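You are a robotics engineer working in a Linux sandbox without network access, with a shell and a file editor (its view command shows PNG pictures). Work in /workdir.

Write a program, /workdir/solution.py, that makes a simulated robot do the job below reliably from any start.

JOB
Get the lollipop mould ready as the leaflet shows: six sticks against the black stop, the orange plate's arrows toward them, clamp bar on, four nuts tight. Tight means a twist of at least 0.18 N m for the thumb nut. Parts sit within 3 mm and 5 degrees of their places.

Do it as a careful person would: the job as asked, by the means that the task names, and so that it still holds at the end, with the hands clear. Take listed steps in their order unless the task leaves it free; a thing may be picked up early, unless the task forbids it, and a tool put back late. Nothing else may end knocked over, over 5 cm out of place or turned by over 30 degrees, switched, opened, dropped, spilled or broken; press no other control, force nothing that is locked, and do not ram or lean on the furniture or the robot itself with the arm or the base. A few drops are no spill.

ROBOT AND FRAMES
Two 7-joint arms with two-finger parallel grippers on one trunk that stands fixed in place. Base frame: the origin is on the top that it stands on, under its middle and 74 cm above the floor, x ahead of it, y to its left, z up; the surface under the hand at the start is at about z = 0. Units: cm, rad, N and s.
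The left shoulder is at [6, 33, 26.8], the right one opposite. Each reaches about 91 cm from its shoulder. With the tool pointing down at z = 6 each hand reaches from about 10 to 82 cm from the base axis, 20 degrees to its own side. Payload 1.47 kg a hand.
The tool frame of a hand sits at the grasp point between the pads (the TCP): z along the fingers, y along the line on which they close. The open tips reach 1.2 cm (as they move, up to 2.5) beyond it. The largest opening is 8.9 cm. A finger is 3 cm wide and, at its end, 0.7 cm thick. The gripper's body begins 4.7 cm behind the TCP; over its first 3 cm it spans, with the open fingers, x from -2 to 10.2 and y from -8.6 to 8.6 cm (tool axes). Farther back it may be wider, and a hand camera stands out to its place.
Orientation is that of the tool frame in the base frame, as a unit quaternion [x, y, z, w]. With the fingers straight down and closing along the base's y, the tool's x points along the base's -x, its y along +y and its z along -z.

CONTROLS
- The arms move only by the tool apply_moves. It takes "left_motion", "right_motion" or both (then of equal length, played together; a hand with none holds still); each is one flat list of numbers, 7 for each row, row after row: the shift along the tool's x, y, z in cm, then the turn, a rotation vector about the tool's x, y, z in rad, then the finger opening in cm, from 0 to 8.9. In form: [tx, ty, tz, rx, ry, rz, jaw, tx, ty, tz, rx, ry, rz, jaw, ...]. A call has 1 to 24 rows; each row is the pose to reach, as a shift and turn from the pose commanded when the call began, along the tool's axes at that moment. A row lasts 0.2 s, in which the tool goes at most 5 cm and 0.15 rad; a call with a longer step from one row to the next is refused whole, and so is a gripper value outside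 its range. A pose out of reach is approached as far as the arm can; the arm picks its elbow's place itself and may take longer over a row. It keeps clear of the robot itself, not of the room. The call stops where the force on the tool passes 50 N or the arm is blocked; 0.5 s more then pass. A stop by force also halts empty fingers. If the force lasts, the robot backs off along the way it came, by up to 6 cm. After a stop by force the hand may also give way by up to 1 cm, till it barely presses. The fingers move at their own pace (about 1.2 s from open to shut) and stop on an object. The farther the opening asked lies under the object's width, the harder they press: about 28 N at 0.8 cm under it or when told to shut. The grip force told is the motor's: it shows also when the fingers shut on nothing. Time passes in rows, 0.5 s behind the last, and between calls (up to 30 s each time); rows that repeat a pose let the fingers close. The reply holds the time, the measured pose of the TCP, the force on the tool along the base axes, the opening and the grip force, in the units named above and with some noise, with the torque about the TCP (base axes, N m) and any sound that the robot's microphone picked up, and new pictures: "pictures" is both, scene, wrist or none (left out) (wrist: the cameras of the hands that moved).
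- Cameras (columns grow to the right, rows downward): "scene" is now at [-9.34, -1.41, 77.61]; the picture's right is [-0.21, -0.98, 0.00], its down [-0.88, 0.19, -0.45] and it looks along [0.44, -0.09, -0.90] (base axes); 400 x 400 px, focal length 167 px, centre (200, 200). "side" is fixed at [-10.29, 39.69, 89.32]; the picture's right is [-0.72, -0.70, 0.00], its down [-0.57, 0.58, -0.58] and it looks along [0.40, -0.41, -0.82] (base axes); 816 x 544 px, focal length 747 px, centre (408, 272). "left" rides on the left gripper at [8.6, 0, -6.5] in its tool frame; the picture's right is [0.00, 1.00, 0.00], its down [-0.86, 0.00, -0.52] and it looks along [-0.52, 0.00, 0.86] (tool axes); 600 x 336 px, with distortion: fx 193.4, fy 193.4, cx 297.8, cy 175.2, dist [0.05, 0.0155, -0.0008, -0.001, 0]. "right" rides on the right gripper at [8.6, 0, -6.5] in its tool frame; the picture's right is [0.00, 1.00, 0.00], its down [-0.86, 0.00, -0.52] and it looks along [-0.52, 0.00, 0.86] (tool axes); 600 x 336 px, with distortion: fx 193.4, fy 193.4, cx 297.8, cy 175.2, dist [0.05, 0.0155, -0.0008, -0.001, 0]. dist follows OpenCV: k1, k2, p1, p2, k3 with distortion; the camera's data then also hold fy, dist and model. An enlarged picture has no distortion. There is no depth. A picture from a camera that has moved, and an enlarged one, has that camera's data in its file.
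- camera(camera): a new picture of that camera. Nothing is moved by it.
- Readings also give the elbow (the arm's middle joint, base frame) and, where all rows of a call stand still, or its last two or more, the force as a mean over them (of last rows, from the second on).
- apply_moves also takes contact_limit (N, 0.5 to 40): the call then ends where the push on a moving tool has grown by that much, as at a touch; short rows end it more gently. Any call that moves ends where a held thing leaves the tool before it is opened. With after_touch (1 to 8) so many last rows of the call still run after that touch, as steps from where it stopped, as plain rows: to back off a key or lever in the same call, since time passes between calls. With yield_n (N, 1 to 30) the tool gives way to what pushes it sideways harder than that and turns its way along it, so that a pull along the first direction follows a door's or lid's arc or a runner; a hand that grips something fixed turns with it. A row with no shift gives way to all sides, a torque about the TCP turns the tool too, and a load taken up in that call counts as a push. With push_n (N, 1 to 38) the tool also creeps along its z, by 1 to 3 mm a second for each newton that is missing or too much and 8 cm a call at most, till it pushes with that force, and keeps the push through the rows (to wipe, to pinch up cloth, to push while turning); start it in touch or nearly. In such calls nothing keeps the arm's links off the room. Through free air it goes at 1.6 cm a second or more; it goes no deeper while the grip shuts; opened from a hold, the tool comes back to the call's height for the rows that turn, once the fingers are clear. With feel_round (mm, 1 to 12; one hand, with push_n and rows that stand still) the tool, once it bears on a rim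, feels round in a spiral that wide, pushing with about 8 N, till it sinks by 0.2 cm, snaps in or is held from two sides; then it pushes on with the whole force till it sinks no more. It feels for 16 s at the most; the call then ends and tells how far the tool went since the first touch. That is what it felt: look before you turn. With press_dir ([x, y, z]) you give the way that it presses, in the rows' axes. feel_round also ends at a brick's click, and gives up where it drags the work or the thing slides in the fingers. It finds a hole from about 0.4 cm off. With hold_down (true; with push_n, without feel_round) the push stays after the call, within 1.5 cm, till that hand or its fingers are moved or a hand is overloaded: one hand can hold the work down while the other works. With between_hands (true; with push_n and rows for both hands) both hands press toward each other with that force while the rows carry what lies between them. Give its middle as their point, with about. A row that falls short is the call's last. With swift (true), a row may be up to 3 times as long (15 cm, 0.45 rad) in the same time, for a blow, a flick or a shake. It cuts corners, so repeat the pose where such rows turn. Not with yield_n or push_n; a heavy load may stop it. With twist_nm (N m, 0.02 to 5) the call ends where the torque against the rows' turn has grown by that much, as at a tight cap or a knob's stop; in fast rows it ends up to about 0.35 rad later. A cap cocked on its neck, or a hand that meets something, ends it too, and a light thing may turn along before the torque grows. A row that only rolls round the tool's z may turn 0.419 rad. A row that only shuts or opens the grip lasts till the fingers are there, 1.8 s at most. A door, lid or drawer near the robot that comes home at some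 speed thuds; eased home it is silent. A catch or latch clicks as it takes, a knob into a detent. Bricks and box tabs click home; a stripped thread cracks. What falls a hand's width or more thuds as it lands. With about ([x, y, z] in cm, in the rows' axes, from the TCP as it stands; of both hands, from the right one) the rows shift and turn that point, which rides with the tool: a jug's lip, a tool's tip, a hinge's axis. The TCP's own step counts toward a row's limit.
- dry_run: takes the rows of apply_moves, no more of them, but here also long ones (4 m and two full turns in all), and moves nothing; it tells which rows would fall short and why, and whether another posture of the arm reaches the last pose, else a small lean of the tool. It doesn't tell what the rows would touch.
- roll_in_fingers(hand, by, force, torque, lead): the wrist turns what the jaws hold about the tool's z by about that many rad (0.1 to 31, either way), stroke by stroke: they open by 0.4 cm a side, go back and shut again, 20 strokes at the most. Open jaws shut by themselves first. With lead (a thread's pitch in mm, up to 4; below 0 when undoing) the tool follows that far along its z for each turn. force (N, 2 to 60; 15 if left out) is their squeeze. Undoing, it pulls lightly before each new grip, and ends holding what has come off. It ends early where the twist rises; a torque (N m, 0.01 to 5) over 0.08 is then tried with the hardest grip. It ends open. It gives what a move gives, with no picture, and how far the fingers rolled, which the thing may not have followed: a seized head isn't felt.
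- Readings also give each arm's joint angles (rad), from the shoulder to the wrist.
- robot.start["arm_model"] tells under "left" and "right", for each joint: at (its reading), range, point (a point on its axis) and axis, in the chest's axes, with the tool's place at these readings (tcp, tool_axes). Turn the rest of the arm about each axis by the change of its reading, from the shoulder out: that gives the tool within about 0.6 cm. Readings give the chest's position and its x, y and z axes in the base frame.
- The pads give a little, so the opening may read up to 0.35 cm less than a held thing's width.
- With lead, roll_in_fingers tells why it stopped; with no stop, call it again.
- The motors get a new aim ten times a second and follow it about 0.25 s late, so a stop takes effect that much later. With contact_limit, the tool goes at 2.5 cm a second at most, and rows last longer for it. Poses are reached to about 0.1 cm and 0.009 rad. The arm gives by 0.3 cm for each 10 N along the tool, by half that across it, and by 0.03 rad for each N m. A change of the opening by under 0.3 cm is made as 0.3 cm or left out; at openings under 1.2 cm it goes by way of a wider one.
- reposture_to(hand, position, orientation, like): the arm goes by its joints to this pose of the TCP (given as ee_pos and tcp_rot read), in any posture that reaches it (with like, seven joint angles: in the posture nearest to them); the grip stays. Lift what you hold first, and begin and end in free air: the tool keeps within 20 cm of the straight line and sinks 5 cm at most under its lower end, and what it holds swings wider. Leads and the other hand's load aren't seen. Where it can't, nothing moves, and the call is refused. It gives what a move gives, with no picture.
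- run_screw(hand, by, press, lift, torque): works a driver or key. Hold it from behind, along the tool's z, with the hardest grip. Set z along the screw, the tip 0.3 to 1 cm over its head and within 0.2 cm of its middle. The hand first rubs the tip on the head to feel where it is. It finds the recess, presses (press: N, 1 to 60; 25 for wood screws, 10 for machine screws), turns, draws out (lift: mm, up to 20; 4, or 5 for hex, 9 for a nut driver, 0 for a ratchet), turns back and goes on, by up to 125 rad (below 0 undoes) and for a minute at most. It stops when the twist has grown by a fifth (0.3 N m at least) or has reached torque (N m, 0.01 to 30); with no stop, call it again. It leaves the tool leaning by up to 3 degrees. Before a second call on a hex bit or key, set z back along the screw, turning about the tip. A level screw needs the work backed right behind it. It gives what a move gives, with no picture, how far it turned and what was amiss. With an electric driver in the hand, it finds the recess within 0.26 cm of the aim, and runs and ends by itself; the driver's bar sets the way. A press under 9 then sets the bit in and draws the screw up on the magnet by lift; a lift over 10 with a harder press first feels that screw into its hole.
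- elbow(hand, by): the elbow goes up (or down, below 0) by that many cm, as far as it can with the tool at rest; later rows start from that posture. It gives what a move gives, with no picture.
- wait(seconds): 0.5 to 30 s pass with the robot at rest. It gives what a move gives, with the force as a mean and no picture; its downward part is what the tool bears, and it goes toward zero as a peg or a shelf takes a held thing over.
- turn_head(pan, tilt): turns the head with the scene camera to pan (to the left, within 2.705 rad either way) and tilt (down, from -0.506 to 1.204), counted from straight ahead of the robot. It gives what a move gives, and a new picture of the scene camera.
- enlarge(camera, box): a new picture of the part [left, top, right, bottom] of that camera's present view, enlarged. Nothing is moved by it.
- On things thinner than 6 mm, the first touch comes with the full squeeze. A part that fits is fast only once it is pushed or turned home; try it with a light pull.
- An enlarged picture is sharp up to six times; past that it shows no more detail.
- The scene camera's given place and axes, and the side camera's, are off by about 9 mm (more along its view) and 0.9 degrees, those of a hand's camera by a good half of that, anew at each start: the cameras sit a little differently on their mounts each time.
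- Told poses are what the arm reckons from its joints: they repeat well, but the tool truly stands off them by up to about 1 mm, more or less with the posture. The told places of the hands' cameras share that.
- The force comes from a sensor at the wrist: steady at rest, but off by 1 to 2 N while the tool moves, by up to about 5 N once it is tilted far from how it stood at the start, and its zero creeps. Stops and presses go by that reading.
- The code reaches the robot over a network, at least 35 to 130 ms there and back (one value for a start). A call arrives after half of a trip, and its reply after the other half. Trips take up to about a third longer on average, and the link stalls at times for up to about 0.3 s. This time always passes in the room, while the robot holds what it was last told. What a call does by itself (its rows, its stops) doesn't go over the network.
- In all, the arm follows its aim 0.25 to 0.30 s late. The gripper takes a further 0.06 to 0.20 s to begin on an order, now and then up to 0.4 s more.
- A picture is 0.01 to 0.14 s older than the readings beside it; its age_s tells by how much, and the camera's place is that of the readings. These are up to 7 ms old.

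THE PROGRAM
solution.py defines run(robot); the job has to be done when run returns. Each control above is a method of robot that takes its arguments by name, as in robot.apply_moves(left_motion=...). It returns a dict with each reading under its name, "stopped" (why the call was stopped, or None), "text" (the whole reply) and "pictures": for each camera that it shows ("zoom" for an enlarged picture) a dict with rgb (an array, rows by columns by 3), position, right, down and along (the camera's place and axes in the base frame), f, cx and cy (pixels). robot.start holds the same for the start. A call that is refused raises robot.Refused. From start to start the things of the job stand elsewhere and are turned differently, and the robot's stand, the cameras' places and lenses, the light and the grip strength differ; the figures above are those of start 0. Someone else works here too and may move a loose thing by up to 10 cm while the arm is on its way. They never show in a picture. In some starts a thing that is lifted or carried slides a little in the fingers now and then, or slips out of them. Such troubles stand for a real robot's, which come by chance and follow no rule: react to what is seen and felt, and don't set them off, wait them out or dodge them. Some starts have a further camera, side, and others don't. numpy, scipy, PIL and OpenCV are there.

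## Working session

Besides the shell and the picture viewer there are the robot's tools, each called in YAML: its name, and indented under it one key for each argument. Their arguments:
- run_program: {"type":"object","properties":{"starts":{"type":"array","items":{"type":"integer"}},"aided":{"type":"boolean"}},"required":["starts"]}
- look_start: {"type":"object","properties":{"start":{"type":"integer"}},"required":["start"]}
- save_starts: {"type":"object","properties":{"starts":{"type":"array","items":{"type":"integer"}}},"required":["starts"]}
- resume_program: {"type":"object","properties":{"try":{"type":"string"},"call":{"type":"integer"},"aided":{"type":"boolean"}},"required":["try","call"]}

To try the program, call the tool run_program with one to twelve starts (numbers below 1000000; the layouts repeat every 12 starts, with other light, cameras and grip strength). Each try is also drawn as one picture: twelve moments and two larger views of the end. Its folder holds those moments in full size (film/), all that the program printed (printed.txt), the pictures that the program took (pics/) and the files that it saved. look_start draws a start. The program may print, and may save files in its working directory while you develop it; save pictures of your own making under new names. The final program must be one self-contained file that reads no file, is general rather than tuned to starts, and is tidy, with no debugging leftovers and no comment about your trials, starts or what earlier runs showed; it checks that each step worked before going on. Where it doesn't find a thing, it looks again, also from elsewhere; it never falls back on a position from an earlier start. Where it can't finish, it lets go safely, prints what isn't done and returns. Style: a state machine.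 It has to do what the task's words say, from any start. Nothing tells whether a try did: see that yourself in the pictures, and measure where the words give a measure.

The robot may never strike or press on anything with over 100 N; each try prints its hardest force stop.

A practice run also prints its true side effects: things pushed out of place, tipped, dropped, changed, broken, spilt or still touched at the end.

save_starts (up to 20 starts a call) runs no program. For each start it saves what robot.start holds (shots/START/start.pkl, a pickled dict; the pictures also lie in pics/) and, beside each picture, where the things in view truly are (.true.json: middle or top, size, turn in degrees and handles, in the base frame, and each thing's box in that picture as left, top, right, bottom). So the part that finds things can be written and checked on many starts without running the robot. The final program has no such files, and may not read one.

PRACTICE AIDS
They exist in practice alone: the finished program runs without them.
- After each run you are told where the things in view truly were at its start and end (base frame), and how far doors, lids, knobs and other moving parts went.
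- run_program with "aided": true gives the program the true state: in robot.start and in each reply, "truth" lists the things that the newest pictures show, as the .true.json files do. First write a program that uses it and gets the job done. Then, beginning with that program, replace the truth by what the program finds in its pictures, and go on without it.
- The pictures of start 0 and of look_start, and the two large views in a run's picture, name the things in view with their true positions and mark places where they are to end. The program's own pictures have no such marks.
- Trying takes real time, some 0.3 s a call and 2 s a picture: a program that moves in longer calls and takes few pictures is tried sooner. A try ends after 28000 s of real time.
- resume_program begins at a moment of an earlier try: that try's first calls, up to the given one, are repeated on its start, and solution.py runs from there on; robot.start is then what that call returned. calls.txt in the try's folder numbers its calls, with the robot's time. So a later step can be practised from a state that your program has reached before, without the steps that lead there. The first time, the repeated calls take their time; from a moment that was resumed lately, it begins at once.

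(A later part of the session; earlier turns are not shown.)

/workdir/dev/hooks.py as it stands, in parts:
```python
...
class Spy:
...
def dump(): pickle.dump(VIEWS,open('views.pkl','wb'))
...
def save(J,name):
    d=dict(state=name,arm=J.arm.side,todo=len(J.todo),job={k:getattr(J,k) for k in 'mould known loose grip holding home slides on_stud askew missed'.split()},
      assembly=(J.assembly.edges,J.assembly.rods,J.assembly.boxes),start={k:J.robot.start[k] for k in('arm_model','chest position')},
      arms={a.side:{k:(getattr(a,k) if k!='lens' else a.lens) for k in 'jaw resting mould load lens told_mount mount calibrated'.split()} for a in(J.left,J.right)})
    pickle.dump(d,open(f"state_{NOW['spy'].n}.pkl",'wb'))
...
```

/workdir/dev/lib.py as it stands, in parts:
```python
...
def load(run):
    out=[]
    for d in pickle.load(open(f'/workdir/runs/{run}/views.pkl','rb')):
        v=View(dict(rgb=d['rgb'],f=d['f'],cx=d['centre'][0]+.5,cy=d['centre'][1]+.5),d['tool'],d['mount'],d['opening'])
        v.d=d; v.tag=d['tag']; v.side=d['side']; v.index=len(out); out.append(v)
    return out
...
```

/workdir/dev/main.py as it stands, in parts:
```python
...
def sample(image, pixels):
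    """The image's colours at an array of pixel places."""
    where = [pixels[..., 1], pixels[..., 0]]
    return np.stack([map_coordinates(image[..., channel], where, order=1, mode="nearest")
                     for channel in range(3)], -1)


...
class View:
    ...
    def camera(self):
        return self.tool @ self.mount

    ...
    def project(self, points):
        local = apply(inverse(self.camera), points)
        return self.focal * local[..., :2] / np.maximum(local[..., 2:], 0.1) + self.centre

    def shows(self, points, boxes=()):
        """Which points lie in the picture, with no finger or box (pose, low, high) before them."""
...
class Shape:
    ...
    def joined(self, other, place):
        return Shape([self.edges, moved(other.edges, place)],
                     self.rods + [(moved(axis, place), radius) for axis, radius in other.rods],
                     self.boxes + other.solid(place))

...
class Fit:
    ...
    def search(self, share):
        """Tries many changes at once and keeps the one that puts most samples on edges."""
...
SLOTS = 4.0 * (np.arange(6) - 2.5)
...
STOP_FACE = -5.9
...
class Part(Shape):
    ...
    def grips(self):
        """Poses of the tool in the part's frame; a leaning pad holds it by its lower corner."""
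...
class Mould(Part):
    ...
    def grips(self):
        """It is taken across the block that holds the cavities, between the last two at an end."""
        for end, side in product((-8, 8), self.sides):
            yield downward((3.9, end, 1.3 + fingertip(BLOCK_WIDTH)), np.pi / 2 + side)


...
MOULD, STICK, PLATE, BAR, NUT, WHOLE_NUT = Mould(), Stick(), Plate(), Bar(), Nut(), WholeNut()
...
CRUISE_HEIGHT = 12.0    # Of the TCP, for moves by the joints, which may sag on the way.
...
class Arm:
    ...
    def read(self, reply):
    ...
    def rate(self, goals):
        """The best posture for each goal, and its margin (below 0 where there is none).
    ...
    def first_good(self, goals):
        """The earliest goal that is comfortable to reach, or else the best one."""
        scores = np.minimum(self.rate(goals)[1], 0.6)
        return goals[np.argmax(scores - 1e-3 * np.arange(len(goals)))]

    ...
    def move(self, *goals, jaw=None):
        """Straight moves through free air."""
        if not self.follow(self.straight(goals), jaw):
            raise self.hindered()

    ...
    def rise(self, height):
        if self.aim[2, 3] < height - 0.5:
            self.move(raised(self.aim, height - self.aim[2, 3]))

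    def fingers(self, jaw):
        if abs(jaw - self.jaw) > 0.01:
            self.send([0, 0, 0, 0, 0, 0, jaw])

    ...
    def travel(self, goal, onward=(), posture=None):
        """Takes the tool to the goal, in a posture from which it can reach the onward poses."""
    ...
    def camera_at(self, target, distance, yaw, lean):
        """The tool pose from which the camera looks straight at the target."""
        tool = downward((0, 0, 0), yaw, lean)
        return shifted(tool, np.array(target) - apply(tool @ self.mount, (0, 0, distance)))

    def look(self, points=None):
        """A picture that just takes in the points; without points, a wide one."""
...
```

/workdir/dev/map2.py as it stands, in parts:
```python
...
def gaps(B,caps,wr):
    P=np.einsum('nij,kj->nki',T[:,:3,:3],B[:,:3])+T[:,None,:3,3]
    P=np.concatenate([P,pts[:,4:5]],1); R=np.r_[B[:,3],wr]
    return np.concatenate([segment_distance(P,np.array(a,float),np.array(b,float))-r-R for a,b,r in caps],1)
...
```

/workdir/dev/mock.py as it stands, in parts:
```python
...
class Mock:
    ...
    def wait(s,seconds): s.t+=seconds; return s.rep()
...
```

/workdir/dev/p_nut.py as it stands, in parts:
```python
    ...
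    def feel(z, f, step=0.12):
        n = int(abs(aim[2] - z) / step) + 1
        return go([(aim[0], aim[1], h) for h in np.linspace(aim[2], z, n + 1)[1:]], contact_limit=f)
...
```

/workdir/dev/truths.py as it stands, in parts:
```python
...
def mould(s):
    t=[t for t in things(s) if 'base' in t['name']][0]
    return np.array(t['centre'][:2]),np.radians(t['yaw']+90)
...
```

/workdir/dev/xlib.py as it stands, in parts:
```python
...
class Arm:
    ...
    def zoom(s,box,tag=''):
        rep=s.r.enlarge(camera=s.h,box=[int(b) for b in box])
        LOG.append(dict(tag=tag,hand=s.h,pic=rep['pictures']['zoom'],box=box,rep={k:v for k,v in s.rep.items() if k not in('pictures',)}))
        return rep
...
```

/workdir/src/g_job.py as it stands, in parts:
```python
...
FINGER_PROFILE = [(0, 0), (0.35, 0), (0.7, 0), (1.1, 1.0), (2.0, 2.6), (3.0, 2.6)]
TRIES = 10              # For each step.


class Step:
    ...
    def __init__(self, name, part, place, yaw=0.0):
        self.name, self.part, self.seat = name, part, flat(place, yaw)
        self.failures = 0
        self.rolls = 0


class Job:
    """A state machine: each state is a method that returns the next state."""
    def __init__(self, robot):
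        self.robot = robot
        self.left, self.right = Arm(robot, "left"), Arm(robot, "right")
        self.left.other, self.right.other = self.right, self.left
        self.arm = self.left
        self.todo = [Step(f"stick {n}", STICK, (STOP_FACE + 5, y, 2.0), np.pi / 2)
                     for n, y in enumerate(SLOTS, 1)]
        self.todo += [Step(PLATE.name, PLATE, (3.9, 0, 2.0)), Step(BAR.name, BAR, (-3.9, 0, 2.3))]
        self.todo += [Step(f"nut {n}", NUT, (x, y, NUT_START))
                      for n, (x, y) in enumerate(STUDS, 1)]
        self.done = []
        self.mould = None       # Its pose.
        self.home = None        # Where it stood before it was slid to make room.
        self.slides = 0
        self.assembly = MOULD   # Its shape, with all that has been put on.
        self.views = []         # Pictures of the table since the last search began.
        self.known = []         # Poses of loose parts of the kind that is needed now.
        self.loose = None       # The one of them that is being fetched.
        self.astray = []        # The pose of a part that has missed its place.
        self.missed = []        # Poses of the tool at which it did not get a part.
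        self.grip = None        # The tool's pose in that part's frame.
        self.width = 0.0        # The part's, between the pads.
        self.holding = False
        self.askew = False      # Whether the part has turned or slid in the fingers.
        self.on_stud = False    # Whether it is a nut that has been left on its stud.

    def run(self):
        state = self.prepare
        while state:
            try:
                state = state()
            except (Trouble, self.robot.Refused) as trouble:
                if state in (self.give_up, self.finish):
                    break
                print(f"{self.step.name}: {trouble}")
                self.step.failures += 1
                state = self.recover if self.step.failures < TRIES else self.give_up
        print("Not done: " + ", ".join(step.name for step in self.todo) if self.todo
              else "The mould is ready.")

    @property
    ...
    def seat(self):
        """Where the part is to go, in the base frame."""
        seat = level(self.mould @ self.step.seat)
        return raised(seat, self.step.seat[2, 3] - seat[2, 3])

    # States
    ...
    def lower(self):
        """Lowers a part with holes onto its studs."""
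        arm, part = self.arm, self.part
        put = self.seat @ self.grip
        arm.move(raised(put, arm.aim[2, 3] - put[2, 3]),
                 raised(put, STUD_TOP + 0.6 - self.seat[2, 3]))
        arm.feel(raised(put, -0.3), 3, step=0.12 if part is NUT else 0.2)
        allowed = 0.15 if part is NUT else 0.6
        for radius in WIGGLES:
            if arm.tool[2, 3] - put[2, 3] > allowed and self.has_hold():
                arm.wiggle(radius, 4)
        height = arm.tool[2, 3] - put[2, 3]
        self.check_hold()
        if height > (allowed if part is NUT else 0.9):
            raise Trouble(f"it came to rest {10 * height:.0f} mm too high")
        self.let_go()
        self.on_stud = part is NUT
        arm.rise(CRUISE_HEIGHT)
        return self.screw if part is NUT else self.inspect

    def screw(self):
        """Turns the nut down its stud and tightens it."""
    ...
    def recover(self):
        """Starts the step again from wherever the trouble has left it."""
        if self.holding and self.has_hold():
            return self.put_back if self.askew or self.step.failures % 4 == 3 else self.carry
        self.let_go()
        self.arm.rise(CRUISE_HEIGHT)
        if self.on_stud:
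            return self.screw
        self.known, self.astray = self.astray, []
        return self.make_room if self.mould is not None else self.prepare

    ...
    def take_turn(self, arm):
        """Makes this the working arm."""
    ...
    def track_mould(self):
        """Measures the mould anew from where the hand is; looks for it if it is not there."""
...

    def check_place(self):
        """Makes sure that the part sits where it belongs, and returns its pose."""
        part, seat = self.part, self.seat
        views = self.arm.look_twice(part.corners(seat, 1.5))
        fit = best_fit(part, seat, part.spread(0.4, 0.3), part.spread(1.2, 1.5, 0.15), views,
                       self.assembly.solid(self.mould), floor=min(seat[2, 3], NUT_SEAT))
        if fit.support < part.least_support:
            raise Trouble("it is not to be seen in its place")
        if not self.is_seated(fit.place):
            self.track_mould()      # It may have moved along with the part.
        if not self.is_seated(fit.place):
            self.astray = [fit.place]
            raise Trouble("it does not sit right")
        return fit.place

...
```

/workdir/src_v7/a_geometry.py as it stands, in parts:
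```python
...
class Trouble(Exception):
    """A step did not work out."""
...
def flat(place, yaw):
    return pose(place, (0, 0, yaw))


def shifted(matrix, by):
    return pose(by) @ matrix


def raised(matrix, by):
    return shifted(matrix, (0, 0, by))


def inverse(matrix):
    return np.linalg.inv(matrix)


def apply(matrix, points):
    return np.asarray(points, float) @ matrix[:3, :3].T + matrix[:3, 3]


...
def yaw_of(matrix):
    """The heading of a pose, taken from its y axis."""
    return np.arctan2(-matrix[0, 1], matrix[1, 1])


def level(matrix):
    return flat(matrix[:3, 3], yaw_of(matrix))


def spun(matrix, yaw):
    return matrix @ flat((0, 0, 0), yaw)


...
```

```bash
cd /workdir && cp solution_v048.py solution.py && sed -n '/^class Shape/,/^def sightings/p' src/c_vision.py | head -170; sed -n '/^class Part/,/^class Plate/p' src/d_parts.py
```

```text
class Shape:
    """What a rigid thing looks like: fixed edges, round rods, and boxes that hide things."""

    def __init__(self, edges, rods=(), boxes=()):
        self.edges, self.rods, self.boxes = np.vstack(edges), list(rods), list(boxes)

    def joined(self, other, place):
        return Shape([self.edges, moved(other.edges, place)],
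                     self.rods + [(moved(axis, place), radius) for axis, radius in other.rods],
                     self.boxes + other.solid(place))

    def outline(self, eye):
        """The edges, with the rods' outlines as they are seen from the eye."""
        rows = [self.edges]
        for axis, radius in self.rods:
            side = np.cross(axis[:, 3:], eye - axis[:, :3])
            lift = np.minimum(radius / np.linalg.norm(side, axis=1, keepdims=True), 1)
            toward = lift * np.cross(unit(side), axis[:, 3:])
            aside = np.sqrt(1 - lift ** 2) * unit(side)
            rows += [np.c_[axis[:, :3] + radius * (toward + sign * aside), axis[:, 3:]]
                     for sign in (-1, 1)]
        return np.vstack(rows)

    def solid(self, place):
        return [(place @ frame, low, high) for frame, low, high in self.boxes]

    def height_at(self, points, spare=0.0):
        """How high the boxes stand at or just beside each point."""
        heights = np.zeros(points.shape[:-1])
        for frame, low, high in self.boxes:
            local = apply(inverse(frame), points)[..., :2]
            inside = np.all((local + spare > low[:2]) & (local - spare < high[:2]), -1)
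            heights = np.maximum(heights, inside * (frame[2, 3] + high[2]))
        return heights


class Fit:
    """Moves a shape, within a spread of its guessed pose, onto the edges in some views.

    The spread is the doubt in x, y, z and in the turns about them, in the shape's own axes.
    The support is the share of the visible outline that ends up on an edge.
    """

    def __init__(self, shape, guess, spread, views, hidden_by=()):
        self.shape, self.views, self.hidden_by = shape, views, list(hidden_by)
        self.guess, self.spread = guess, np.array(spread) + 1e-6
        self.change, self.support = np.zeros(6), 0.0
        for share in (1, 0.5, 0.25):
            self.search(share)
        for reach in (4, 3, 2, 2):
            self.polish(reach)

    @property
    def place(self):
        return self.guess @ pose(self.change[:3], self.change[3:])

    def samples(self, view):
        """The visible outline: its points, their normals in the picture, and how they shift."""
        place = self.place
        relative = inverse(view.camera) @ place
        rows = self.shape.outline(inverse(relative)[:3, 3])
        rows = rows[view.shows(apply(place, rows[:, :3]), self.shape.solid(place) + self.hidden_by)]
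        points, directions = np.split(moved(rows, relative), 2, 1)
        plane = np.cross(points, directions)
        plane /= np.linalg.norm(plane[:, :2], axis=1, keepdims=True)
        slope = view.focal * plane / points[:, 2:] @ relative[:3, :3]
        return (apply(place, rows[:, :3]), plane[:, :2], np.c_[slope, np.cross(rows[:, :3], slope)])

    def probe(self, reach=None, share=1):
        """The contrast across every sample, out to the reach or as far as the spread goes."""
        found = [self.samples(view) for view in self.views]
        shifts = np.vstack([entry[2] for entry in found])
        if reach is None:
            sway = np.linalg.norm(shifts * self.spread * share, axis=1)
            reach = int(np.clip(1.3 * np.percentile(np.r_[sway, 0], 90), 2, 80))
        strength = np.vstack([view.edge_strength(view.project(points), normals, reach)
                              for view, (points, normals, _) in zip(self.views, found)])
        return strength, shifts, reach

    def search(self, share):
        """Tries many changes at once and keeps the one that puts most samples on edges."""
        strength, shifts, reach = self.probe(share=share)
        if reach <= 2 or len(strength) < 10:
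            return
        merit = maximum_filter1d(strength / (strength + 0.04), 1 + 2 * (reach // 5), axis=1)
        merit = gaussian_filter1d(merit, 1 + reach / 6, axis=1)
        tries = np.random.default_rng(0).uniform(-1, 1, (3000, 6)) * self.spread * share
        tries[0] = 0
        columns = np.clip(np.rint(2 * (tries @ shifts.T + reach)), 0, 4 * reach).astype(int)
        self.change += tries[np.argmax(merit[np.arange(len(merit)), columns].mean(1))]

    def polish(self, reach):
        """Robust least squares on the nearest clear edge of each sample."""
        strength, shifts, _ = self.probe(reach)
        self.support = 0.0
        if len(strength) < 10:
            return
        steps = np.linspace(-reach, reach, strength.shape[1])
        best = 1 + np.argmax((strength * np.exp(-0.5 * (steps / reach) ** 2))[:, 1:-1], 1)
        before, peak, after = (strength[np.arange(len(best)), best + k] for k in (-1, 0, 1))
        bend = np.minimum(before - 2 * peak + after, -1e-9)
        offsets = steps[best] + 0.5 * np.clip(0.5 * (before - after) / bend, -1, 1)
        clear = ramp(peak, 0.01, 0.025) * (np.abs(offsets) < reach - 0.1)
        step = np.zeros(6)
        for _ in range(6):
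            weights = clear / (1 + ((offsets - shifts @ step) / (reach / 4)) ** 2)
            normal = shifts.T @ (weights[:, None] * shifts) + np.diag(self.spread ** -2)
            step = np.linalg.solve(normal, shifts.T @ (weights * offsets)
                                   - self.change * self.spread ** -2)
        self.change += step
        self.support = np.mean(clear * ramp(np.abs(offsets - shifts @ step), 1.5, 0.7))


def true_mount(fits, told):
    """The camera's pose on the hand and the mould's pose that agree with all single-view fits."""
    sights = []
    for fit in fits:
        view = fit.views[0]
        points = fit.samples(view)[0][::4]
        sights.append((view.tool, apply(inverse(fit.place), points),
                       unit(apply(inverse(view.camera), points))))
    guess = flat((*fits[0].place[:2, 3], 0), yaw_of(fits[0].place))
    spread = np.array([0.6, 0.6, 1, 0.01, 0.01, 0.01, 9, 9, 0.015, 0.002, 0.002, 1])

    def poses(x):
        return told @ pose(x[:3], x[3:6]), guess @ pose(x[6:9], x[9:])

    def misfit(x):
        mount, place = poses(x)
        errors = [unit(apply(inverse(tool @ mount) @ place, points)) - rays
                  for tool, points, rays in sights]
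        return np.r_[np.vstack(errors).ravel() / 0.005, x / spread]

    result = least_squares(misfit, np.zeros(12), x_scale=spread)
    return (*poses(result.x), 0.005 * np.sqrt(np.mean(result.fun[:-12] ** 2)))


def best_fit(shape, guess, usual, unusual, views, hidden_by=(), floor=-np.inf):
    """The fit within the usual spread, unless one within the unusual spread is clearly better.

    The shape's origin cannot lie under the floor.  Only its small ends tell where a stick is
    along its axis, so it is also tried at every place there.
    """
    def fitted(start, spread):
        fit = Fit(shape, start, spread, views, hidden_by)
        fit.support *= fit.place[2, 3] > floor - 0.4
        return fit

    def better(fit, starts, spread, clearly):
        if fit.support + clearly >= 1:
            return fit
        other = max((fitted(start, spread) for start in starts), key=lambda other: other.support)
        return other if other.support > fit.support + clearly else fit

    margin = 0.1 if len(views) == 1 else 0.03
    higher = raised(guess, max(0, floor + 0.7 * unusual[2] - guess[2, 3]))
    fit = better(fitted(guess, usual), [higher], unusual, 0.11 if shape is STICK else margin)
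    if shape is STICK:
        fit = better(fit, [fit.place @ pose((0, y, 0)) for y in np.arange(-2, 2.1, 0.25)],
                     np.minimum(unusual, (0.05, 0.15, 0.1, 0.02, 0, 0.01)), margin)
    return fit


def spot(view, part, height):
    """Level poses, best first, of patches at that height with the part's size and colour."""
    width, length = part.size
    scale = 3 if length > 20 else 6
    reach = 1.5 * (view.camera[2, 3] - height)
    middle = view.tool[:2, 3]
    rgb, shown, points = view.plan(np.maximum(middle - reach, (-10, -80)),
class Part(Shape):
    """A kind of thing: its looks, and how it is handled."""

    least_score = 0.55      # How well a patch of colour has to match its outline.
    least_support = 0.55    # How much of its outline has to lie on edges.
    sides = (0,)            # Turns that keep its outline but change its looks.
    turns = (0, np.pi)      # Turns that make no difference.
    holds = [(0, 0)]        # Leans of the hand, each with a distance from its middle.
    rest_height = 0.0       # Where its origin usually is before it is picked up.
    tip_height = 0.25       # Where the fingertips go, above its origin.
    corner = (1.6, 0.0)     # How far a leaning pad's lower corner goes toward its middle, and down.
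    shifts = (0,)           # How far along it the grip may be moved to keep the fingers clear.
    room = 1.2              # How much wider than the part the fingers open to take it.
    in_hand = ((0.15, 0.3, 0.01, 0, 0, 0.01),       # The usual doubt about its pose in the fingers,
               (0.3, 1.5, 0.5, 0.1, 0, 0.02))       # and the doubt after a slip.

    def __init__(self, size, bottom, top, edges, rods=(), boxes=()):
        super().__init__(edges, rods, [(pose(), low, high) for low, high in boxes])
        self.size, self.bottom, self.top, self.middle = size, bottom, top, (bottom + top) / 2

    def spread(self, across, up, tilt=0.0):
        """Doubt in all six ways, leaving out the turns that do not show."""
        width, length = self.size
        return (across, across, up, min(tilt, 3 / length), tilt * (width > 1),
                across / length * (width != length))

    def corners(self, place, spare=0.0):
        x, y = np.array(self.size) / 2 + spare
        return apply(place, [(a, b, c) for a in (-x, x) for b in np.linspace(-y, y, 7)
                             for c in (self.bottom, self.top)])

    def covers(self, place, points, spare=0.0):
        """Which points lie over or under the part."""
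        local = apply(inverse(place), points)[..., :2]
        return np.all(np.abs(local) < np.array(self.size) / 2 + spare, -1)

    def hull(self, place, spare=0.1):
        x, y = np.array(self.size) / 2 + spare
        return place, (-x, -y, self.bottom), (x, y, self.top)

    def grips(self):
        """Poses of the tool in the part's frame; a leaning pad holds it by its lower corner."""
        for lean, off_centre in self.holds:
            along = self.corner[0] * np.sin(lean) + off_centre
            tips = (0, -along, self.tip_height + (1.5 - self.corner[1]) * abs(np.sin(lean)))
            tool = downward(tips, np.pi / 2, lean) @ pose((0, 0, -fingertip(self.size[0])))
            yield from (flat((0, 0, 0), side) @ tool for side in self.sides)


class Mould(Part):
    name, colour, sides = "mould", "any", (0, np.pi)

    def __init__(self):
        edges = [rectangle((-6.39, -5.95), (-11.48, 11.48), 2.46, (0.15, 0.8)),
                 line((6.7, -14.5, 2), (6.7, 14.5, 2), 0.6),
                 line((-6.48, -14.4, 1.03), (-6.48, 14.4, 1.03), 0.6)]
        boxes = [((-6.48, -14.39, 0), (6.7, 14.39, 1)), ((1.1, -14.5, 0), (6.7, 14.5, 2)),
                 ((-6.4, -11.5, 0), (-5.95, 11.5, 2.46))]
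        boxes += [((x - 0.2, y - 0.2, 0), (x + 0.2, y + 0.2, STUD_TOP - 0.05)) for x, y in STUDS]
        for y in (-1, 1):
            edges += [line((1.1, 14.5 * y, 2), (6.7, 14.5 * y, 2), 0.35),
                      line((-2.4, 14.39 * y, 1.03), (0.5, 14.39 * y, 1.03), 0.3),
                      line((-6.48, 14.39 * y, 1.03), (-5.3, 14.39 * y, 1.03), 0.3)]
        for ends in zip(np.r_[-14.3, SLOTS + 0.495], np.r_[SLOTS - 0.495, 14.3]):
            edges += [rectangle((-4.77, -3.03), ends, 2.28, (0.35, 0.6)),
                      line((1.11, ends[0], 2), (1.11, ends[1], 2), 0.6)]
            boxes.append(((-4.77, ends[0], 0), (-3.03, ends[1], 2.28)))
        for y in SLOTS:
            edges.append(circle((3.9, y, 2), 1.595, 20, 2.7))
            edges += [line((1.11, y + side, 2), (2.3, y + side, 2), 0.35) for side in (-0.31, 0.31)]
        edges += [circle((x, y, STUD_TOP), 0.19, 8) for x, y in STUDS]
        super().__init__((13.2, 29), 0, 2.4, edges, boxes=boxes)

    def grips(self):
        """It is taken across the block that holds the cavities, between the last two at an end."""
        for end, side in product((-8, 8), self.sides):
            yield downward((3.9, end, 1.3 + fingertip(BLOCK_WIDTH)), np.pi / 2 + side)


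class Stick(Part):
    name, colour, least_score = "stick", "cream", 0.6
    rest_height, tip_height, room = 1.9, -0.47, 1.5
    holds = [(0, 0), (0.3, 0), (-0.3, 0)]
    corner, shifts = (0.5, 0.0), np.linspace(-3, 3, 31)
    in_hand = (0.1, 0.15, 0, 0, 0, 0.01), (0.15, 0.5, 0, 0, 0, 0.01)

    def __init__(self):
        ends = [moved(circle((0, 0, 0), 0.24, 7, 0.6),
                      spun(pose((0, end, 0), (np.pi / 2, 0, 0)), side * np.pi / 2))
                for end in (-5, 5) for side in (-1, 1)]
        super().__init__((0.5, 10), -0.25, 0.25, ends,
                         rods=[(line((0, -4.8, 0), (0, 4.8, 0), 0.3), 0.25)],
                         boxes=[((-0.16, -4.99, -0.17), (0.16, 4.99, 0.17))])


class Strip(Part):
    """A flat part with a hole for a stud at either end."""

    holds = [(0, 0), (0.3, 0), (0.5, 0), (0.7, 0)]
    corner, rest_height = (1.8, 0.9), 1.4

    def __init__(self, width, thickness, cavities=()):
        x, y = (-width / 2, width / 2), (-14.48, 14.48)
        edges = [rectangle(x, y, thickness, (0.15, 0.6)), rectangle(x, y, 0, (0.3, 0.9))]
        edges += [circle((0, end, thickness), 0.375, 12) for end in (-13.1, 13.1)]
        edges += [circle((0, middle, thickness), 1.6, 20) for middle in cavities]
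        super().__init__((width, 29), 0, thickness, edges,
                         boxes=[((x[0], y[0], 0), (x[1], y[1], thickness))])


class Plate(Strip):
```

```bash
cd /workdir && sed -n '/def camera_at/,/^    def [a-z_]*(self/p;/def look(/,/def park/p' src/e_arm.py | head -70; grep -n "^STICK\|^BAR\|^PLATE\|^MOULD\|^NUT" src/d_parts.py; sed -n '/def let_go/,/def finger_points/p;/def take_turn/,/^$/p' src/g_job.py | head -60
```

```text
    def camera_at(self, target, distance, yaw, lean):
        """The tool pose from which the camera looks straight at the target."""
        tool = downward((0, 0, 0), yaw, lean)
        return shifted(tool, np.array(target) - apply(tool @ self.mount, (0, 0, distance)))

    def look(self, points=None):
    def look(self, points=None):
        """A picture that just takes in the points; without points, a wide one."""
        self.settle()
        height, width = self.lens["rgb"].shape[:2]
        size = np.array([width, height])
        middle, span = size / 2, 0.85
        if points is not None:
            local = apply(inverse(self.tool @ self.mount), points)
            rays = np.clip(local[:, :2] / np.maximum(local[:, 2:], 0.1), -2, 2)
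            rays *= 1 + self.lens.get("dist", [0])[0] * np.sum(rays ** 2, 1, keepdims=True)
            pixels = np.clip(self.lens["f"] * rays + (self.lens["cx"], self.lens["cy"]), 0, size)
            middle = (pixels.min(0) + pixels.max(0)) / 2
            span = np.clip(1.1 * np.max(np.ptp(pixels, axis=0) / size), 1 / 6, 1)
        corner = np.clip(middle - span * size / 2, 0, size - span * size)
        box = np.r_[corner, corner + span * size].round().astype(int).tolist()
        picture = self.robot.enlarge(camera=self.side, box=box)["pictures"]["zoom"]
        return View(picture, self.tool, self.mount, self.width)

    def look_twice(self, points=None):
        """Pictures of the points from here and from a step aside, which tell their height."""
        first = self.look(points)
        sides = np.array([self.aim @ pose((x, y, 0)) for x in (0, 3, -3) for y in (5, -5)])
        q, reached = self.chain.solve(sides, np.tile(self.q, (len(sides), 1)))
        scores = np.where(reached, self.margin(q), -9)
        self.move(sides[np.argmax(scores[:2] if scores[:2].max() > 0.3 else scores)])
        return [first, self.look(points)]

206:MOULD, STICK, PLATE, BAR, NUT, WHOLE_NUT = Mould(), Stick(), Plate(), Bar(), Nut(), WholeNut()
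    def take_turn(self, arm):
        """Makes this the working arm."""
        if arm is not self.arm:
            self.arm.park()
            self.arm = arm
        arm.mould = self.mould
        if not arm.calibrated:
            self.calibrate()

    def let_go(self):
        self.arm.fingers(max(self.arm.jaw, self.width + (0.55 if self.part is BAR else 0.9)))
        self.holding, self.askew, self.arm.load = False, False, []

    def finger_points(self, tools):
```

```bash
cd /workdir && cat dev/mk.sh; wc -l dev/t_*.py; cat dev/t_dev.py | cut -c1-160 | head -70; sed -n '/^class Arm/,/def read/p' src/e_arm.py | head -40; sed -n '/def first_good/,/^$/p' src/e_arm.py; grep -n "^def sample" -A6 src/c_vision.py; grep -n "^def line" -A8 src/*.py
```

```text
#!/bin/bash
cd /workdir; python3 -c "
import glob
open('dev/main.py','w').write('\n\n\n'.join(open(f).read().strip('\n') for f in sorted(glob.glob('src/[a-z]_*.py')))+'\n')"
if [ -n "$1" ]; then cat dev/main.py dev/hooks.py dev/$1.py > solution.py; else cp dev/main.py solution.py; fi
python3 -m py_compile solution.py; wc -l dev/main.py; date
  33 dev/t_collect.py
   1 dev/t_dev.py
  33 dev/t_drop.py
  28 dev/t_map.py
   1 dev/t_none.py
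  24 dev/t_pos.py
   7 dev/t_room.py
  17 dev/t_x.py
 144 total

class Arm:
    """One arm with its gripper and camera."""

    def __init__(self, robot, side):
        self.robot, self.side = robot, side
        self.sign = 1 if side == "left" else -1
        self.chain = Chain(robot.start["arm_model"][side], np.array(robot.start["chest position"]))
        self.read(robot.start)
        self.aim = self.tool                        # The commanded pose.
        self.jaw, self.still = WIDE_OPEN, False
        self.resting = self.chain.links(self.q)     # Where it is while the other arm works.
        self.other = None
        self.mould = None
        self.load = []
        self.lens = robot.start["pictures"][side]
        self.told_mount = inverse(self.tool) @ told_camera(self.lens)
        self.mount = self.told_mount.copy()
        self.calibrated = False

    def read(self, reply):
    def first_good(self, goals):
        """The earliest goal that is comfortable to reach, or else the best one."""
        scores = np.minimum(self.rate(goals)[1], 0.6)
        return goals[np.argmax(scores - 1e-3 * np.arange(len(goals)))]

21:def sample(image, pixels):
22-    """The image's colours at an array of pixel places."""
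23-    where = [pixels[..., 1], pixels[..., 0]]
24-    return np.stack([map_coordinates(image[..., channel], where, order=1, mode="nearest")
25-                     for channel in range(3)], -1)
26-
27-
src/c_vision.py:121:def line(a, b, spacing=0.5):
src/c_vision.py-122-    """Edge samples: rows of a point and the edge's direction there."""
src/c_vision.py-123-    a, b = np.array(a, float), np.array(b, float)
src/c_vision.py-124-    count = max(2, round(np.linalg.norm(b - a) / spacing))
src/c_vision.py-125-    shares = (np.arange(count)[:, None] + 0.5) / count
src/c_vision.py-126-    return np.c_[a + (b - a) * shares, np.tile(unit(b - a), (count, 1))]
src/c_vision.py-127-
src/c_vision.py-128-
src/c_vision.py-129-def circle(centre, radius, count, span=np.pi):
```

```bash
cd /workdir && cat dev/t_x.py; cut -c1-150 dev/hooks.py | head -70; sed -n '/def travel/,/^$/p' src/e_arm.py; sed -n '/def finish/,/def take_turn/p' src/g_job.py; sed -n '/def has_hold/,/^$/p' src/g_job.py
```

```text
import glob,re
def run(robot):
    S=re.search(r'start(\d+)',os.getcwd()).group(1)
    J=restore(robot,max(glob.glob(f'/workdir/runs/026_start{S}/state_*.pkl'),key=lambda f:int(f.split('_')[-1][:-4])))
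    fin=[]; J.is_on_already=lambda p:any(np.hypot(*(p[:2,3]-q))<1.5 for q in fin)
    J.missed=[]; J.slides=9; J.step.failures=1; state=J.find; bad=0
    try:
        while len(fin)<4 and bad<8:
            try:
                state=state()
                if state==J.pick:
                    t=min([t for t in NOW['truth'] if 'thumb nut' in t['name']],key=lambda t:np.linalg.norm(t['centre']-J.loose[:3,3]))
                    print('upright',t['centre'],t['tilt'],'rolls',J.step.rolls,'t',NOW['t']); fin.append(J.loose[:2,3].copy()); J.step.rolls=0; J.known=[]; state=J.find
                    J.todo.pop() if len(J.todo)>1 else 0
            except (Trouble,J.robot.Refused) as e: print('trouble',e); bad+=1; state=J.recover
    except Exception: traceback.print_exc()
    finally: dump()


# ======== development hooks ========
import pickle, time, os, traceback
np.set_printoptions(precision=2, suppress=True, linewidth=200)
VIEWS=[]; NOW={'t':0,'truth':None,'tag':''}
def note(*a): print('   #',*a,file=NOW['spy'].f,flush=True)
def ps(T): return f"{np.round(T[:3,3],2).tolist()} y{np.degrees(yaw_of(T)):.1f} p{T[2,1]:.3f} r{T[2,0]:.3f}"
class Spy:
    def __init__(s,r): s.r=r; s.start=r.start; s.Refused=r.Refused; s.f=open('trace.txt','w'); s.n=0; NOW['truth']=r.start.get('truth'); NOW['spy']=s
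    def __getattr__(s,k):
        def call(**kw):
            t=time.time()
            try: rep=getattr(s.r,k)(**kw)
            except s.r.Refused as e:
                print('REFUSED',k,str(e)[:200],file=s.f,flush=True); raise
            s.n+=1
            if 'time' in rep: NOW['t']=rep['time']
            if rep.get('truth'): NOW['truth']=rep['truth']
            h=kw.get('hand') or ('left' if 'left_motion' in kw else 'right' if 'right_motion' in kw else None)
            o=f"{s.n} {NOW['t']:.1f} {k[:5]} "
            if k=='dry_run': o+=rep['text'].replace('\n',' ')[:200]
            elif h:
                T=pose(rep[h+'_ee_pos'],Rotation.from_quat(rep[h+'_tcp_rot']).as_rotvec())
                o+=f"{h[0].upper()}{len(kw.get(h+'_motion',[]))//7} {rep[h+'_ee_pos']} y{np.degrees(yaw_of(T)):.1f} l{lean_of(T):.2f} w{rep[h+'_grip_w
            elif k=='wait': return rep
            elif k=='enlarge': o+=f"{kw['box']} view{len(VIEWS)}"
            print(o,file=s.f,flush=True)
            return rep
        return call
_look=Arm.look
def look(self,*a,**k):
    v=_look(self,*a,**k)
    VIEWS.append(dict(tag=NOW['tag'],side=self.side,t=NOW['t'],truth=NOW['truth'],rgb=v.rgb,f=v.focal,centre=v.centre,tool=v.tool.copy(),mount=v.mount
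    return v
Arm.look=look
_fit=Fit.__init__
def fit_init(self,shape,guess,spread,views,hidden_by=()):
    _fit(self,shape,guess,spread,views,hidden_by)
    name=getattr(shape,'name','assembly')
    if NOW['tag'].endswith('calibrate'): note('fit',name,[v.index for v in views],f'sup {self.support:.2f}',ps(self.place))
    for v in views: VIEWS[v.index]['fits'].append(dict(name=name,guess=guess,place=self.place,spread=spread,support=self.support,hidden=list(hidden_by
Fit.__init__=fit_init
_best=best_fit
def best_fit(shape,guess,usual,unusual,views,*a,**k):
    f=_best(shape,guess,usual,unusual,views,*a,**k); d=inverse(guess)@f.place
    views[0].best=f; VIEWS[views[0].index].setdefault('best',[]).append(dict(name=getattr(shape,'name','assembly'),guess=guess,place=f.place,support=f
    if not NOW['tag'].endswith('survey'): note('fit',getattr(shape,'name','assembly'),[v.index for v in views],f'sup {f.support:.2f}',ps(f.place),'d',
    return f
_loc=WholeNut.locate
def locate(self,m,views):
    f=_loc(self,m,views); note('lies',[v.index for v in views],f'sup {f.support:.2f}',f.place[:3,3].round(2),'tilt',round(np.degrees(tilt_of(f.place))
WholeNut.locate=locate
def dump(): pickle.dump(VIEWS,open('views.pkl','wb'))
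def truth_near(frame,place,part):
    key={STICK:'lollipop stick',PLATE:'top plate',BAR:'clamp bar',NUT:'thumb nut'}[part]
    T=[t for t in NOW['truth'] or [] if key in t['name']]
    if not T: return None
    t=min(T,key=lambda t:np.linalg.norm(t['centre']-place[:3,3]))
    return apply(inverse(frame),np.array(t['centre'])-(0,0,part.middle)).round(2).tolist(),t['yaw']
def save(J,name):
    d=dict(state=name,arm=J.arm.side,todo=len(J.todo),job={k:getattr(J,k) for k in 'mould known loose grip holding home slides on_stud askew missed'.s
      assembly=(J.assembly.edges,J.assembly.rods,J.assembly.boxes),start={k:J.robot.start[k] for k in('arm_model','chest position')},
      arms={a.side:{k:(getattr(a,k) if k!='lens' else a.lens) for k in 'jaw resting mould load lens told_mount mount calibrated'.split()} for a in(J.l
    pickle.dump(d,open(f"state_{NOW['spy'].n}.pkl",'wb'))
def restore(robot,path):
    d=pickle.load(open(path,'rb')); st=dict(robot.start); st.update(d['start']); st['pictures']={s:d['arms'][s]['lens'] for s in d['arms']}
    spy=Spy(robot); spy.start=st; spy.n=int(path.split('_')[-1][:-4])
    if 'left_ee_pos' not in st: st.update({k:v for k,v in robot.wait(seconds=0.5).items() if k!='pictures'}); spy.n+=1
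    J=Job(spy)
    def travel(self, goal, onward=(), posture=None):
        """Takes the tool to the goal, in a posture from which it can reach the onward poses."""
        onward = list(onward)
        if posture is None:
            q, scores = self.postures([goal] + onward)
            if scores.min(0).max() < 0:
                raise Trouble(f"the {self.side} hand cannot get to {goal[:3, 3].round(1)}")
            posture = q[0, scores.min(0).argmax()]
        for _ in range(3):
            near = gap(self.tool, goal) < 15 and np.abs(posture - self.q)[:6].max() < 0.8
            guided = bool(self.load) or near
            if (guided and self.glide(goal, posture, onward) or self.swing(goal, posture)
                    or not guided and self.glide(goal, posture, onward)):
                return
            self.retreat()
        raise Trouble(f"the {self.side} hand finds no way to {goal[:3, 3].round(1)}")

    def finish(self):
        """Takes the hand clear of the work."""
        self.arm.park()

    # Hands

    def take_turn(self, arm):
    def has_hold(self):
        return abs(self.arm.width - self.width) < 0.3 and self.arm.jaw < self.width
```

```bash
cd /workdir && sed -n '/^def apply/,/^$/p' src/a_geometry.py && python3 - <<'E'
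import sys; sys.path.insert(0,'dev')
def sub(p,a,b):
    s=open(p).read(); assert s.count(a)==1,(s.count(a),a); open(p,'w').write(s.replace(a,b))
J='src/g_job.py'
sub(J,'''TRIES = 10              # For each step.
''','''PLAY = 0.12             # How far a stick may stand off the stop before it is slid back.
TRIES = 10              # For each step.
''')
sub(J,'''        self.rolls = 0

''','''        self.rolls = 0
        self.pushes = 0

''')
sub(J,'''        self.on_stud = False    # Whether it is a nut that has been left on its stud.
''','''        self.on_stud = False    # Whether it is a nut that has been left on its stud.
        self.gaps = np.zeros(6)     # Between each stick and the stop, as last seen.
''')
sub(J,'''        print("Not done: " + ", ".join(step.name for step in self.todo) if self.todo
              else "The mould is ready.")
''','''        left = [step for step, off in zip(self.done, self.gaps) if off > 0.3] + self.todo
        print("Not done: " + ", ".join(step.name for step in left) if left
              else "The mould is ready.")
''')
sub(J,'''        """Where the part is to go, in the base frame."""
        seat = level(self.mould @ self.step.seat)
        return raised(seat, self.step.seat[2, 3] - seat[2, 3])
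''','''        return self.seat_of(self.step)

    def seat_of(self, step):
        """Where that step's part is to go, in the base frame."""
        seat = level(self.mould @ step.seat)
        return raised(seat, step.seat[2, 3] - seat[2, 3])
''')
sub(J,'''        return self.screw if part is NUT else self.inspect

''','''        return self.check_sticks if part is NUT else self.inspect

    def check_sticks(self):
        """Looks, before a nut is tightened, whether a jolt has shaken a stick off the stop."""
        if self.step.failures < TRIES / 2:
            self.gaps = self.measure_gaps()
            if self.gaps.max() > PLAY and self.step.pushes < 6:
                return self.push_stick
        return self.screw

    def push_stick(self):
        """Takes the stick that is farthest off, between plate and bar, and slides it back."""
        self.step.pushes += 1
        away, off = self.mould[:3, 0], self.gaps.max()
        seat = shifted(self.seat_of(self.done[self.gaps.argmax()]), 0.2 * away)
        picks = [spun(seat, turn) @ next(STICK.grips()) for turn in STICK.turns]
        arm = max(self.arm, self.arm.other, key=lambda arm: min(0.2, arm.rate(picks)[1].max()))
        self.take_turn(arm)
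        pick = arm.first_good(picks)
        arm.fingers(STICK.size[0] + 1.0)
        arm.travel(raised(pick, CRUISE_HEIGHT - pick[2, 3]), [pick])
        arm.move(raised(pick, 4.2))
        if arm.feel(pick, 3, step=0.3):
            raise Trouble("the fingers met something on the way down to a stick")
        arm.fingers(0)
        arm.feel(shifted(arm.aim, -(off + 0.1) * away), 3, step=0.06)
        arm.fingers(STICK.size[0] + 1.0)
        arm.rise(CRUISE_HEIGHT)
        return self.check_sticks

''')
sub(J,'''        if self.on_stud:
            return self.screw
''','''        if self.on_stud:
            return self.check_sticks
''')
sub(J,'''    def check_place(self):
''','''    def measure_gaps(self):
        """How far each stick's end stands off the stop, seen with its black face behind."""
        arm, target, yaw = self.arm, apply(self.mould, (-3.5, 0, 2)), yaw_of(self.mould)
        arm.travel(arm.first_good([arm.camera_at(target, distance, yaw + arm.sign * turn, 0.25)
                                   for distance in (25, 29) for turn in (2.8, 3.1, 2.5, 3.5)]))
        self.track_mould()
        offs = np.arange(-0.2, 0.7, 0.02)
        points = apply(self.mould, [[(STOP_FACE + off, y, 2.2) for off in offs] for y in SLOTS])
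        view = arm.look(points.reshape(-1, 3))
        tones = sample(view.tone, view.project(points)).mean(-1)
        halfway = (tones.min(1) + tones.max(1)) / 2
        return offs[np.argmax(tones > halfway[:, None], 1)] * view.shows(points).all(1)

    def check_place(self):
''')
E
cat > dev/t_sq.py <<'E'
def stick_truth(J):
    T=J.robot.camera(camera=J.arm.side).get('truth') or []
    m=[t for t in T if 'mould base' in t['name']]
    S=sorted([apply(inverse(J.mould),np.array(t['centre'])) for t in T if 'lollipop stick' in t['name']],key=lambda p:p[1])
    return np.round([10*(p[0]+0.95) for p in S],1)
def run(robot):
    S=re.search(r'start(\d+)',os.getcwd()).group(1)
    d=pickle.load(open(f'/workdir/shots/{S}/start.pkl','rb'))
    st=dict(d); st.update({k:v for k,v in robot.wait(seconds=0.5).items() if k!='pictures'})
    st['pictures']={s:robot.camera(camera=s)['pictures'][s] for s in ('left','right')}
    spy=Spy(robot); spy.start=st
    J=Job(spy)
    try:
        J.left.jaw=J.left.width; J.right.jaw=J.right.width
        J.left.rise(CRUISE_HEIGHT)
        while J.part is not NUT:
            step=J.todo.pop(0); J.done.append(step); J.assembly=J.assembly.joined(step.part,step.seat)
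        T=[t for t in spy.camera(camera='scene')['truth']+spy.camera(camera='left')['truth'] if 'mould base' in t['name']][0]
        J.mould=J.right.mould=flat((*(np.array(T['centre'][:2])-0.11*np.array([np.cos(np.radians(T['yaw']+90)),np.sin(np.radians(T['yaw']+90))])),0),np.radians(T['yaw']+90))
        J.take_turn(J.left); J.width=2.5; J.on_stud=True
        state=J.check_sticks
        while state!=J.screw:
            nxt=state()
            if state==J.check_sticks: print('gaps',(10*J.gaps).round(1),'true',stick_truth(J),NOW['t'])
            state=nxt
    except Exception: traceback.print_exc()
    finally: dump()
import re
E
dev/mk.sh t_sq
```

```text
def apply(matrix, points):
    return np.asarray(points, float) @ matrix[:3, :3].T + matrix[:3, 3]

1920 dev/main.py
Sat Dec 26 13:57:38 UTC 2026
```

save_starts:
  starts: [221]

```text
shots/221: start.pkl, pics/000_scene.true.json, pics/000_right.true.json, pics/000_left.true.json, pics/000_side.true.json
```

resume_program:
  try: "048_start221"
  call: 358
  aided: true

```text
start 221: the program ran to its end; ended at 516 s after 57 calls; force stops 0; side effects: none; picture: runs/055_start221/film.png
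truly, at the start (base frame, cm): lollipop mould base middle [15.8, -3.9, 2.0], turned -85.0 degrees; lollipop stick middle [32.7, 27.2, 1.9], turned -95.0 degrees; lollipop stick middle [32.3, 23.6, 1.9], turned -95.0 degrees; lollipop stick middle [32.0, 20.0, 1.9], turned -95.0 degrees; lollipop stick middle [31.7, 16.4, 1.9], turned -95.0 degrees; lollipop stick middle [31.4, 12.9, 1.9], turned -95.0 degrees; lollipop stick middle [31.1, 9.3, 1.9], turned -95.0 degrees; mould top plate middle [30.1, -38.1, 1.9], turned -79.0 degrees; clamp bar middle [22.2, -39.6, 1.8], turned -79.0 degrees; thumb nut middle [29.3, 33.9, 0.8], turned -98.0 degrees; thumb nut middle [6.6, 14.8, 0.8], turned -87.0 degrees; thumb nut middle [12.5, 15.6, 0.8], turned -117.0 degrees; thumb nut middle [21.8, 18.6, 0.8], turned -94.0 degrees; mould leaflet middle [51.9, -6.2, 13.3], turned -87.0 degrees; sprinkles tub middle [58.5, 47.0, 4.8], turned -90.0 degrees; cocoa butter tub middle [58.5, 28.5, 4.8], turned -90.0 degrees
truly, at the end (base frame, cm): lollipop mould base middle [15.9, -3.9, 2.0], turned -85.0 degrees; lollipop stick middle [13.9, 5.9, 2.0], turned -85.0 degrees; lollipop stick middle [15.7, -14.0, 2.0], turned 95.0 degrees; lollipop stick middle [15.3, -10.0, 2.0], turned -85.0 degrees; lollipop stick middle [15.0, -6.0, 2.0], turned -85.0 degrees; lollipop stick middle [14.7, -2.0, 2.0], turned -85.0 degrees; lollipop stick middle [14.2, 2.0, 2.0], turned -85.0 degrees; mould top plate middle [19.6, -3.6, 2.5], turned -85.0 degrees; clamp bar middle [11.8, -4.3, 2.6], turned 95.0 degrees; thumb nut middle [10.6, 8.7, 4.4], turned 173.0 degrees; thumb nut middle [6.6, 14.8, 0.8], turned -87.0 degrees; thumb nut middle [12.5, 15.6, 0.8], turned -117.0 degrees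; thumb nut middle [21.8, 18.6, 0.8], turned -94.0 degrees; milk powder tub middle [58.5, -57.0, 4.8], turned -90.0 degrees; plate rest middle [26.2, -38.9, 0.7], turned -79.0 degrees; stick rest middle [31.9, 18.3, 1.1], turned -95.0 degrees
gaps [0.4 0.6 0.6 1.  1.4 2.2] true [-0.1 -0.1  0.9  1.9  2.8  3.8] 484.4
gaps [0.4 0.6 0.8 0.  1.8 0.4] true [-0.1 -0.1  0.9  1.9  2.7  1.7] 500.9
gaps [0.4 0.6 0.8 0.  0.6 0.6] true [-0.2 -0.3  0.7  1.7  0.6  1.5] 515.4
```

```bash
cd /workdir && python3 - <<'E'
from PIL import Image, ImageDraw
import glob
fs=sorted(glob.glob('runs/055_start221/pics/*zoom.png'))[-6:]
M=Image.new('RGB',(1200,1000))
for i,f in enumerate(fs):
    im=Image.open(f).convert('RGB'); M.paste(im,((i%2)*600,(i//2)*333)); ImageDraw.Draw(M).text(((i%2)*600+4,(i//2)*333+4),f[-12:],fill=(255,255,0))
M.save('/tmp/c.png')
E
tail -42 runs/055_start221/trace.txt | cut -c1-150
```

```text
17 480.7 apply L8 [14.62,-4.05,13.11] y166.4 l0.25 w8.84 g0.1 F[-1.1,-0.7,0.3] T[0.1,-0.14,0.05] q[1.0,-0.2,0.5,2.6,-0.2,0.7,1.4] 
19 481.8 enlar [30, 5, 549, 296] view3
   # fit assembly [3] sup 0.84 [15.68, -3.9, 0.07] y5.8 p-0.004 r-0.004
   # mount [-0.33  0.02  0.26] [13.51 -4.7  -2.12] [15.69, -3.9, -0.0] y5.6 p0.002 r0.002
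20 481.8 dry_r every row is in reach
21 483.3 apply L2 [12.46,-4.76,17.92] y165.9 l0.25 w8.84 g0.0 F[-1.3,-0.6,0.3] T[0.09,-0.15,0.05] q[1.1,-0.3,0.4,2.5,-0.1,0.8,1.3] 
== nut 1:track_mould t=483 call=21
23 484.4 enlar [75, 16, 493, 250] view4
   # fit assembly [4] sup 0.79 [15.66, -3.93, 0.02] y5.7 p-0.002 r-0.002 d [-0.4, -0.3, 0.2, -1.7, 1.6, 1.8]
24 484.4 enlar [225, 144, 388, 235] view5
25 484.4 camer 
26 486.9 apply L1 [12.5,-4.77,17.89] y166.0 l0.25 w1.51 g0.0 F[-0.7,-0.9,0.3] T[0.13,-0.09,0.06] q[1.1,-0.3,0.4,2.5,-0.1,0.8,1.3] 
27 486.9 dry_r every row is in reach
28 488.5 apply L4 [13.97,5.97,12.04] y-174.4 l-0.00 w1.51 g0.1 F[-0.4,-0.3,0.5] T[0.05,-0.07,0.02] q[1.1,-0.5,0.2,2.8,0.2,0.8,1.3] 
29 489.3 apply L1 [14.0,5.99,8.14] y-174.4 l-0.00 w1.51 g0.2 F[-0.5,-0.1,0.2] T[0.0,-0.07,0.02] q[1.1,-0.4,0.3,2.9,0.2,0.6,1.3] 
30 492.8 apply L14 [13.98,5.98,4.01] y-174.4 l-0.00 w1.51 g0.2 F[-0.3,-0.3,0.6] T[0.04,-0.05,0.02] q[1.0,-0.2,0.3,2.9,0.2,0.4,1.3] 
31 494.0 apply L1 [13.98,5.99,3.99] y-174.4 l-0.00 w0.48 g26.1 F[-0.1,-0.2,0.5] T[0.03,-0.02,0.02] q[1.0,-0.2,0.3,2.9,0.2,0.4,1.3] 
32 495.9 apply L6 [13.75,5.91,4.0] y-174.4 l-0.00 w0.48 g26.0 F[0.2,0.1,0.5] T[0.01,-0.06,0.01] q[1.0,-0.2,0.3,2.9,0.2,0.4,1.3] stopped in row 6 (left
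33 496.9 apply L1 [13.75,5.91,3.99] y-174.4 l-0.00 w1.48 g0.1 F[-0.2,0.0,0.5] T[0.0,-0.03,0.02] q[1.0,-0.2,0.3,2.9,0.2,0.4,1.3] 
34 498.2 apply L3 [13.71,5.92,12.0] y-174.4 l-0.00 w1.48 g0.3 F[-0.3,-0.6,0.4] T[0.08,-0.05,0.02] q[1.0,-0.5,0.3,2.8,0.2,0.8,1.2] 
35 498.2 dry_r every row is in reach
36 499.8 apply L4 [12.38,-4.85,17.92] y166.1 l0.25 w1.48 g0.0 F[-1.3,-0.9,0.4] T[0.14,-0.16,0.07] q[1.0,-0.3,0.5,2.5,-0.1,0.8,1.3] 
== nut 1:track_mould t=500 call=36
38 500.9 enlar [76, 15, 493, 249] view6
   # fit assembly [6] sup 0.80 [15.66, -3.93, 0.02] y5.7 p-0.002 r-0.001 d [0.0, 0.0, 0.0, -1.7, 1.1, -0.3]
39 500.9 enlar [225, 144, 387, 235] view7
40 500.9 camer 
41 500.9 dry_r every row is in reach
42 503.1 apply L4 [14.34,1.99,11.95] y-174.3 l0.00 w1.48 g0.0 F[-0.2,-0.3,0.5] T[0.04,-0.04,0.03] q[1.0,-0.4,0.3,2.7,0.2,0.8,1.3] 
43 503.9 apply L1 [14.42,2.0,8.22] y-174.3 l0.00 w1.48 g0.1 F[-0.3,-0.2,0.6] T[0.03,-0.04,0.01] q[1.0,-0.2,0.4,2.8,0.1,0.6,1.3] 
44 507.3 apply L14 [14.42,2.02,3.99] y-174.3 l0.00 w1.48 g0.1 F[-0.6,-0.2,0.1] T[0.01,-0.1,0.02] q[0.9,-0.1,0.4,2.8,0.1,0.4,1.4] 
45 508.8 apply L1 [14.42,2.03,3.99] y-174.3 l0.00 w0.48 g26.4 F[-0.2,-0.1,0.5] T[0.01,-0.04,0.02] q[0.9,-0.1,0.4,2.8,0.1,0.4,1.4] 
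46 510.5 apply L5 [14.28,2.01,3.99] y-174.3 l0.00 w0.48 g25.7 F[0.3,-0.6,0.5] T[0.06,-0.05,0.0] q[0.9,-0.1,0.4,2.8,0.1,0.4,1.4] stopped in row 5 (left
47 511.5 apply L1 [14.27,2.02,3.98] y-174.3 l0.00 w1.48 g0.1 F[-0.6,-0.3,0.4] T[0.04,-0.09,0.02] q[0.9,-0.1,0.4,2.8,0.1,0.4,1.4] 
48 512.8 apply L3 [14.24,1.98,12.0] y-174.3 l0.00 w1.48 g0.1 F[-0.3,-0.4,0.6] T[0.05,-0.05,0.02] q[1.0,-0.4,0.4,2.7,0.2,0.8,1.3] 
49 512.8 dry_r every row is in reach
50 514.4 apply L4 [12.43,-4.88,17.94] y166.0 l0.25 w1.48 g0.0 F[-1.1,-0.3,0.6] T[0.04,-0.15,0.03] q[1.0,-0.3,0.5,2.5,-0.1,0.8,1.3] 
== nut 1:track_mould t=514 call=50
52 515.4 enlar [76, 15, 493, 249] view8
   # fit assembly [8] sup 0.81 [15.68, -3.93, 0.03] y5.7 p-0.002 r-0.001 d [0.2, 0.0, 0.1, -1.5, 1.0, -0.4]
53 515.4 enlar [225, 144, 387, 234] view9
54 515.4 camer 
```

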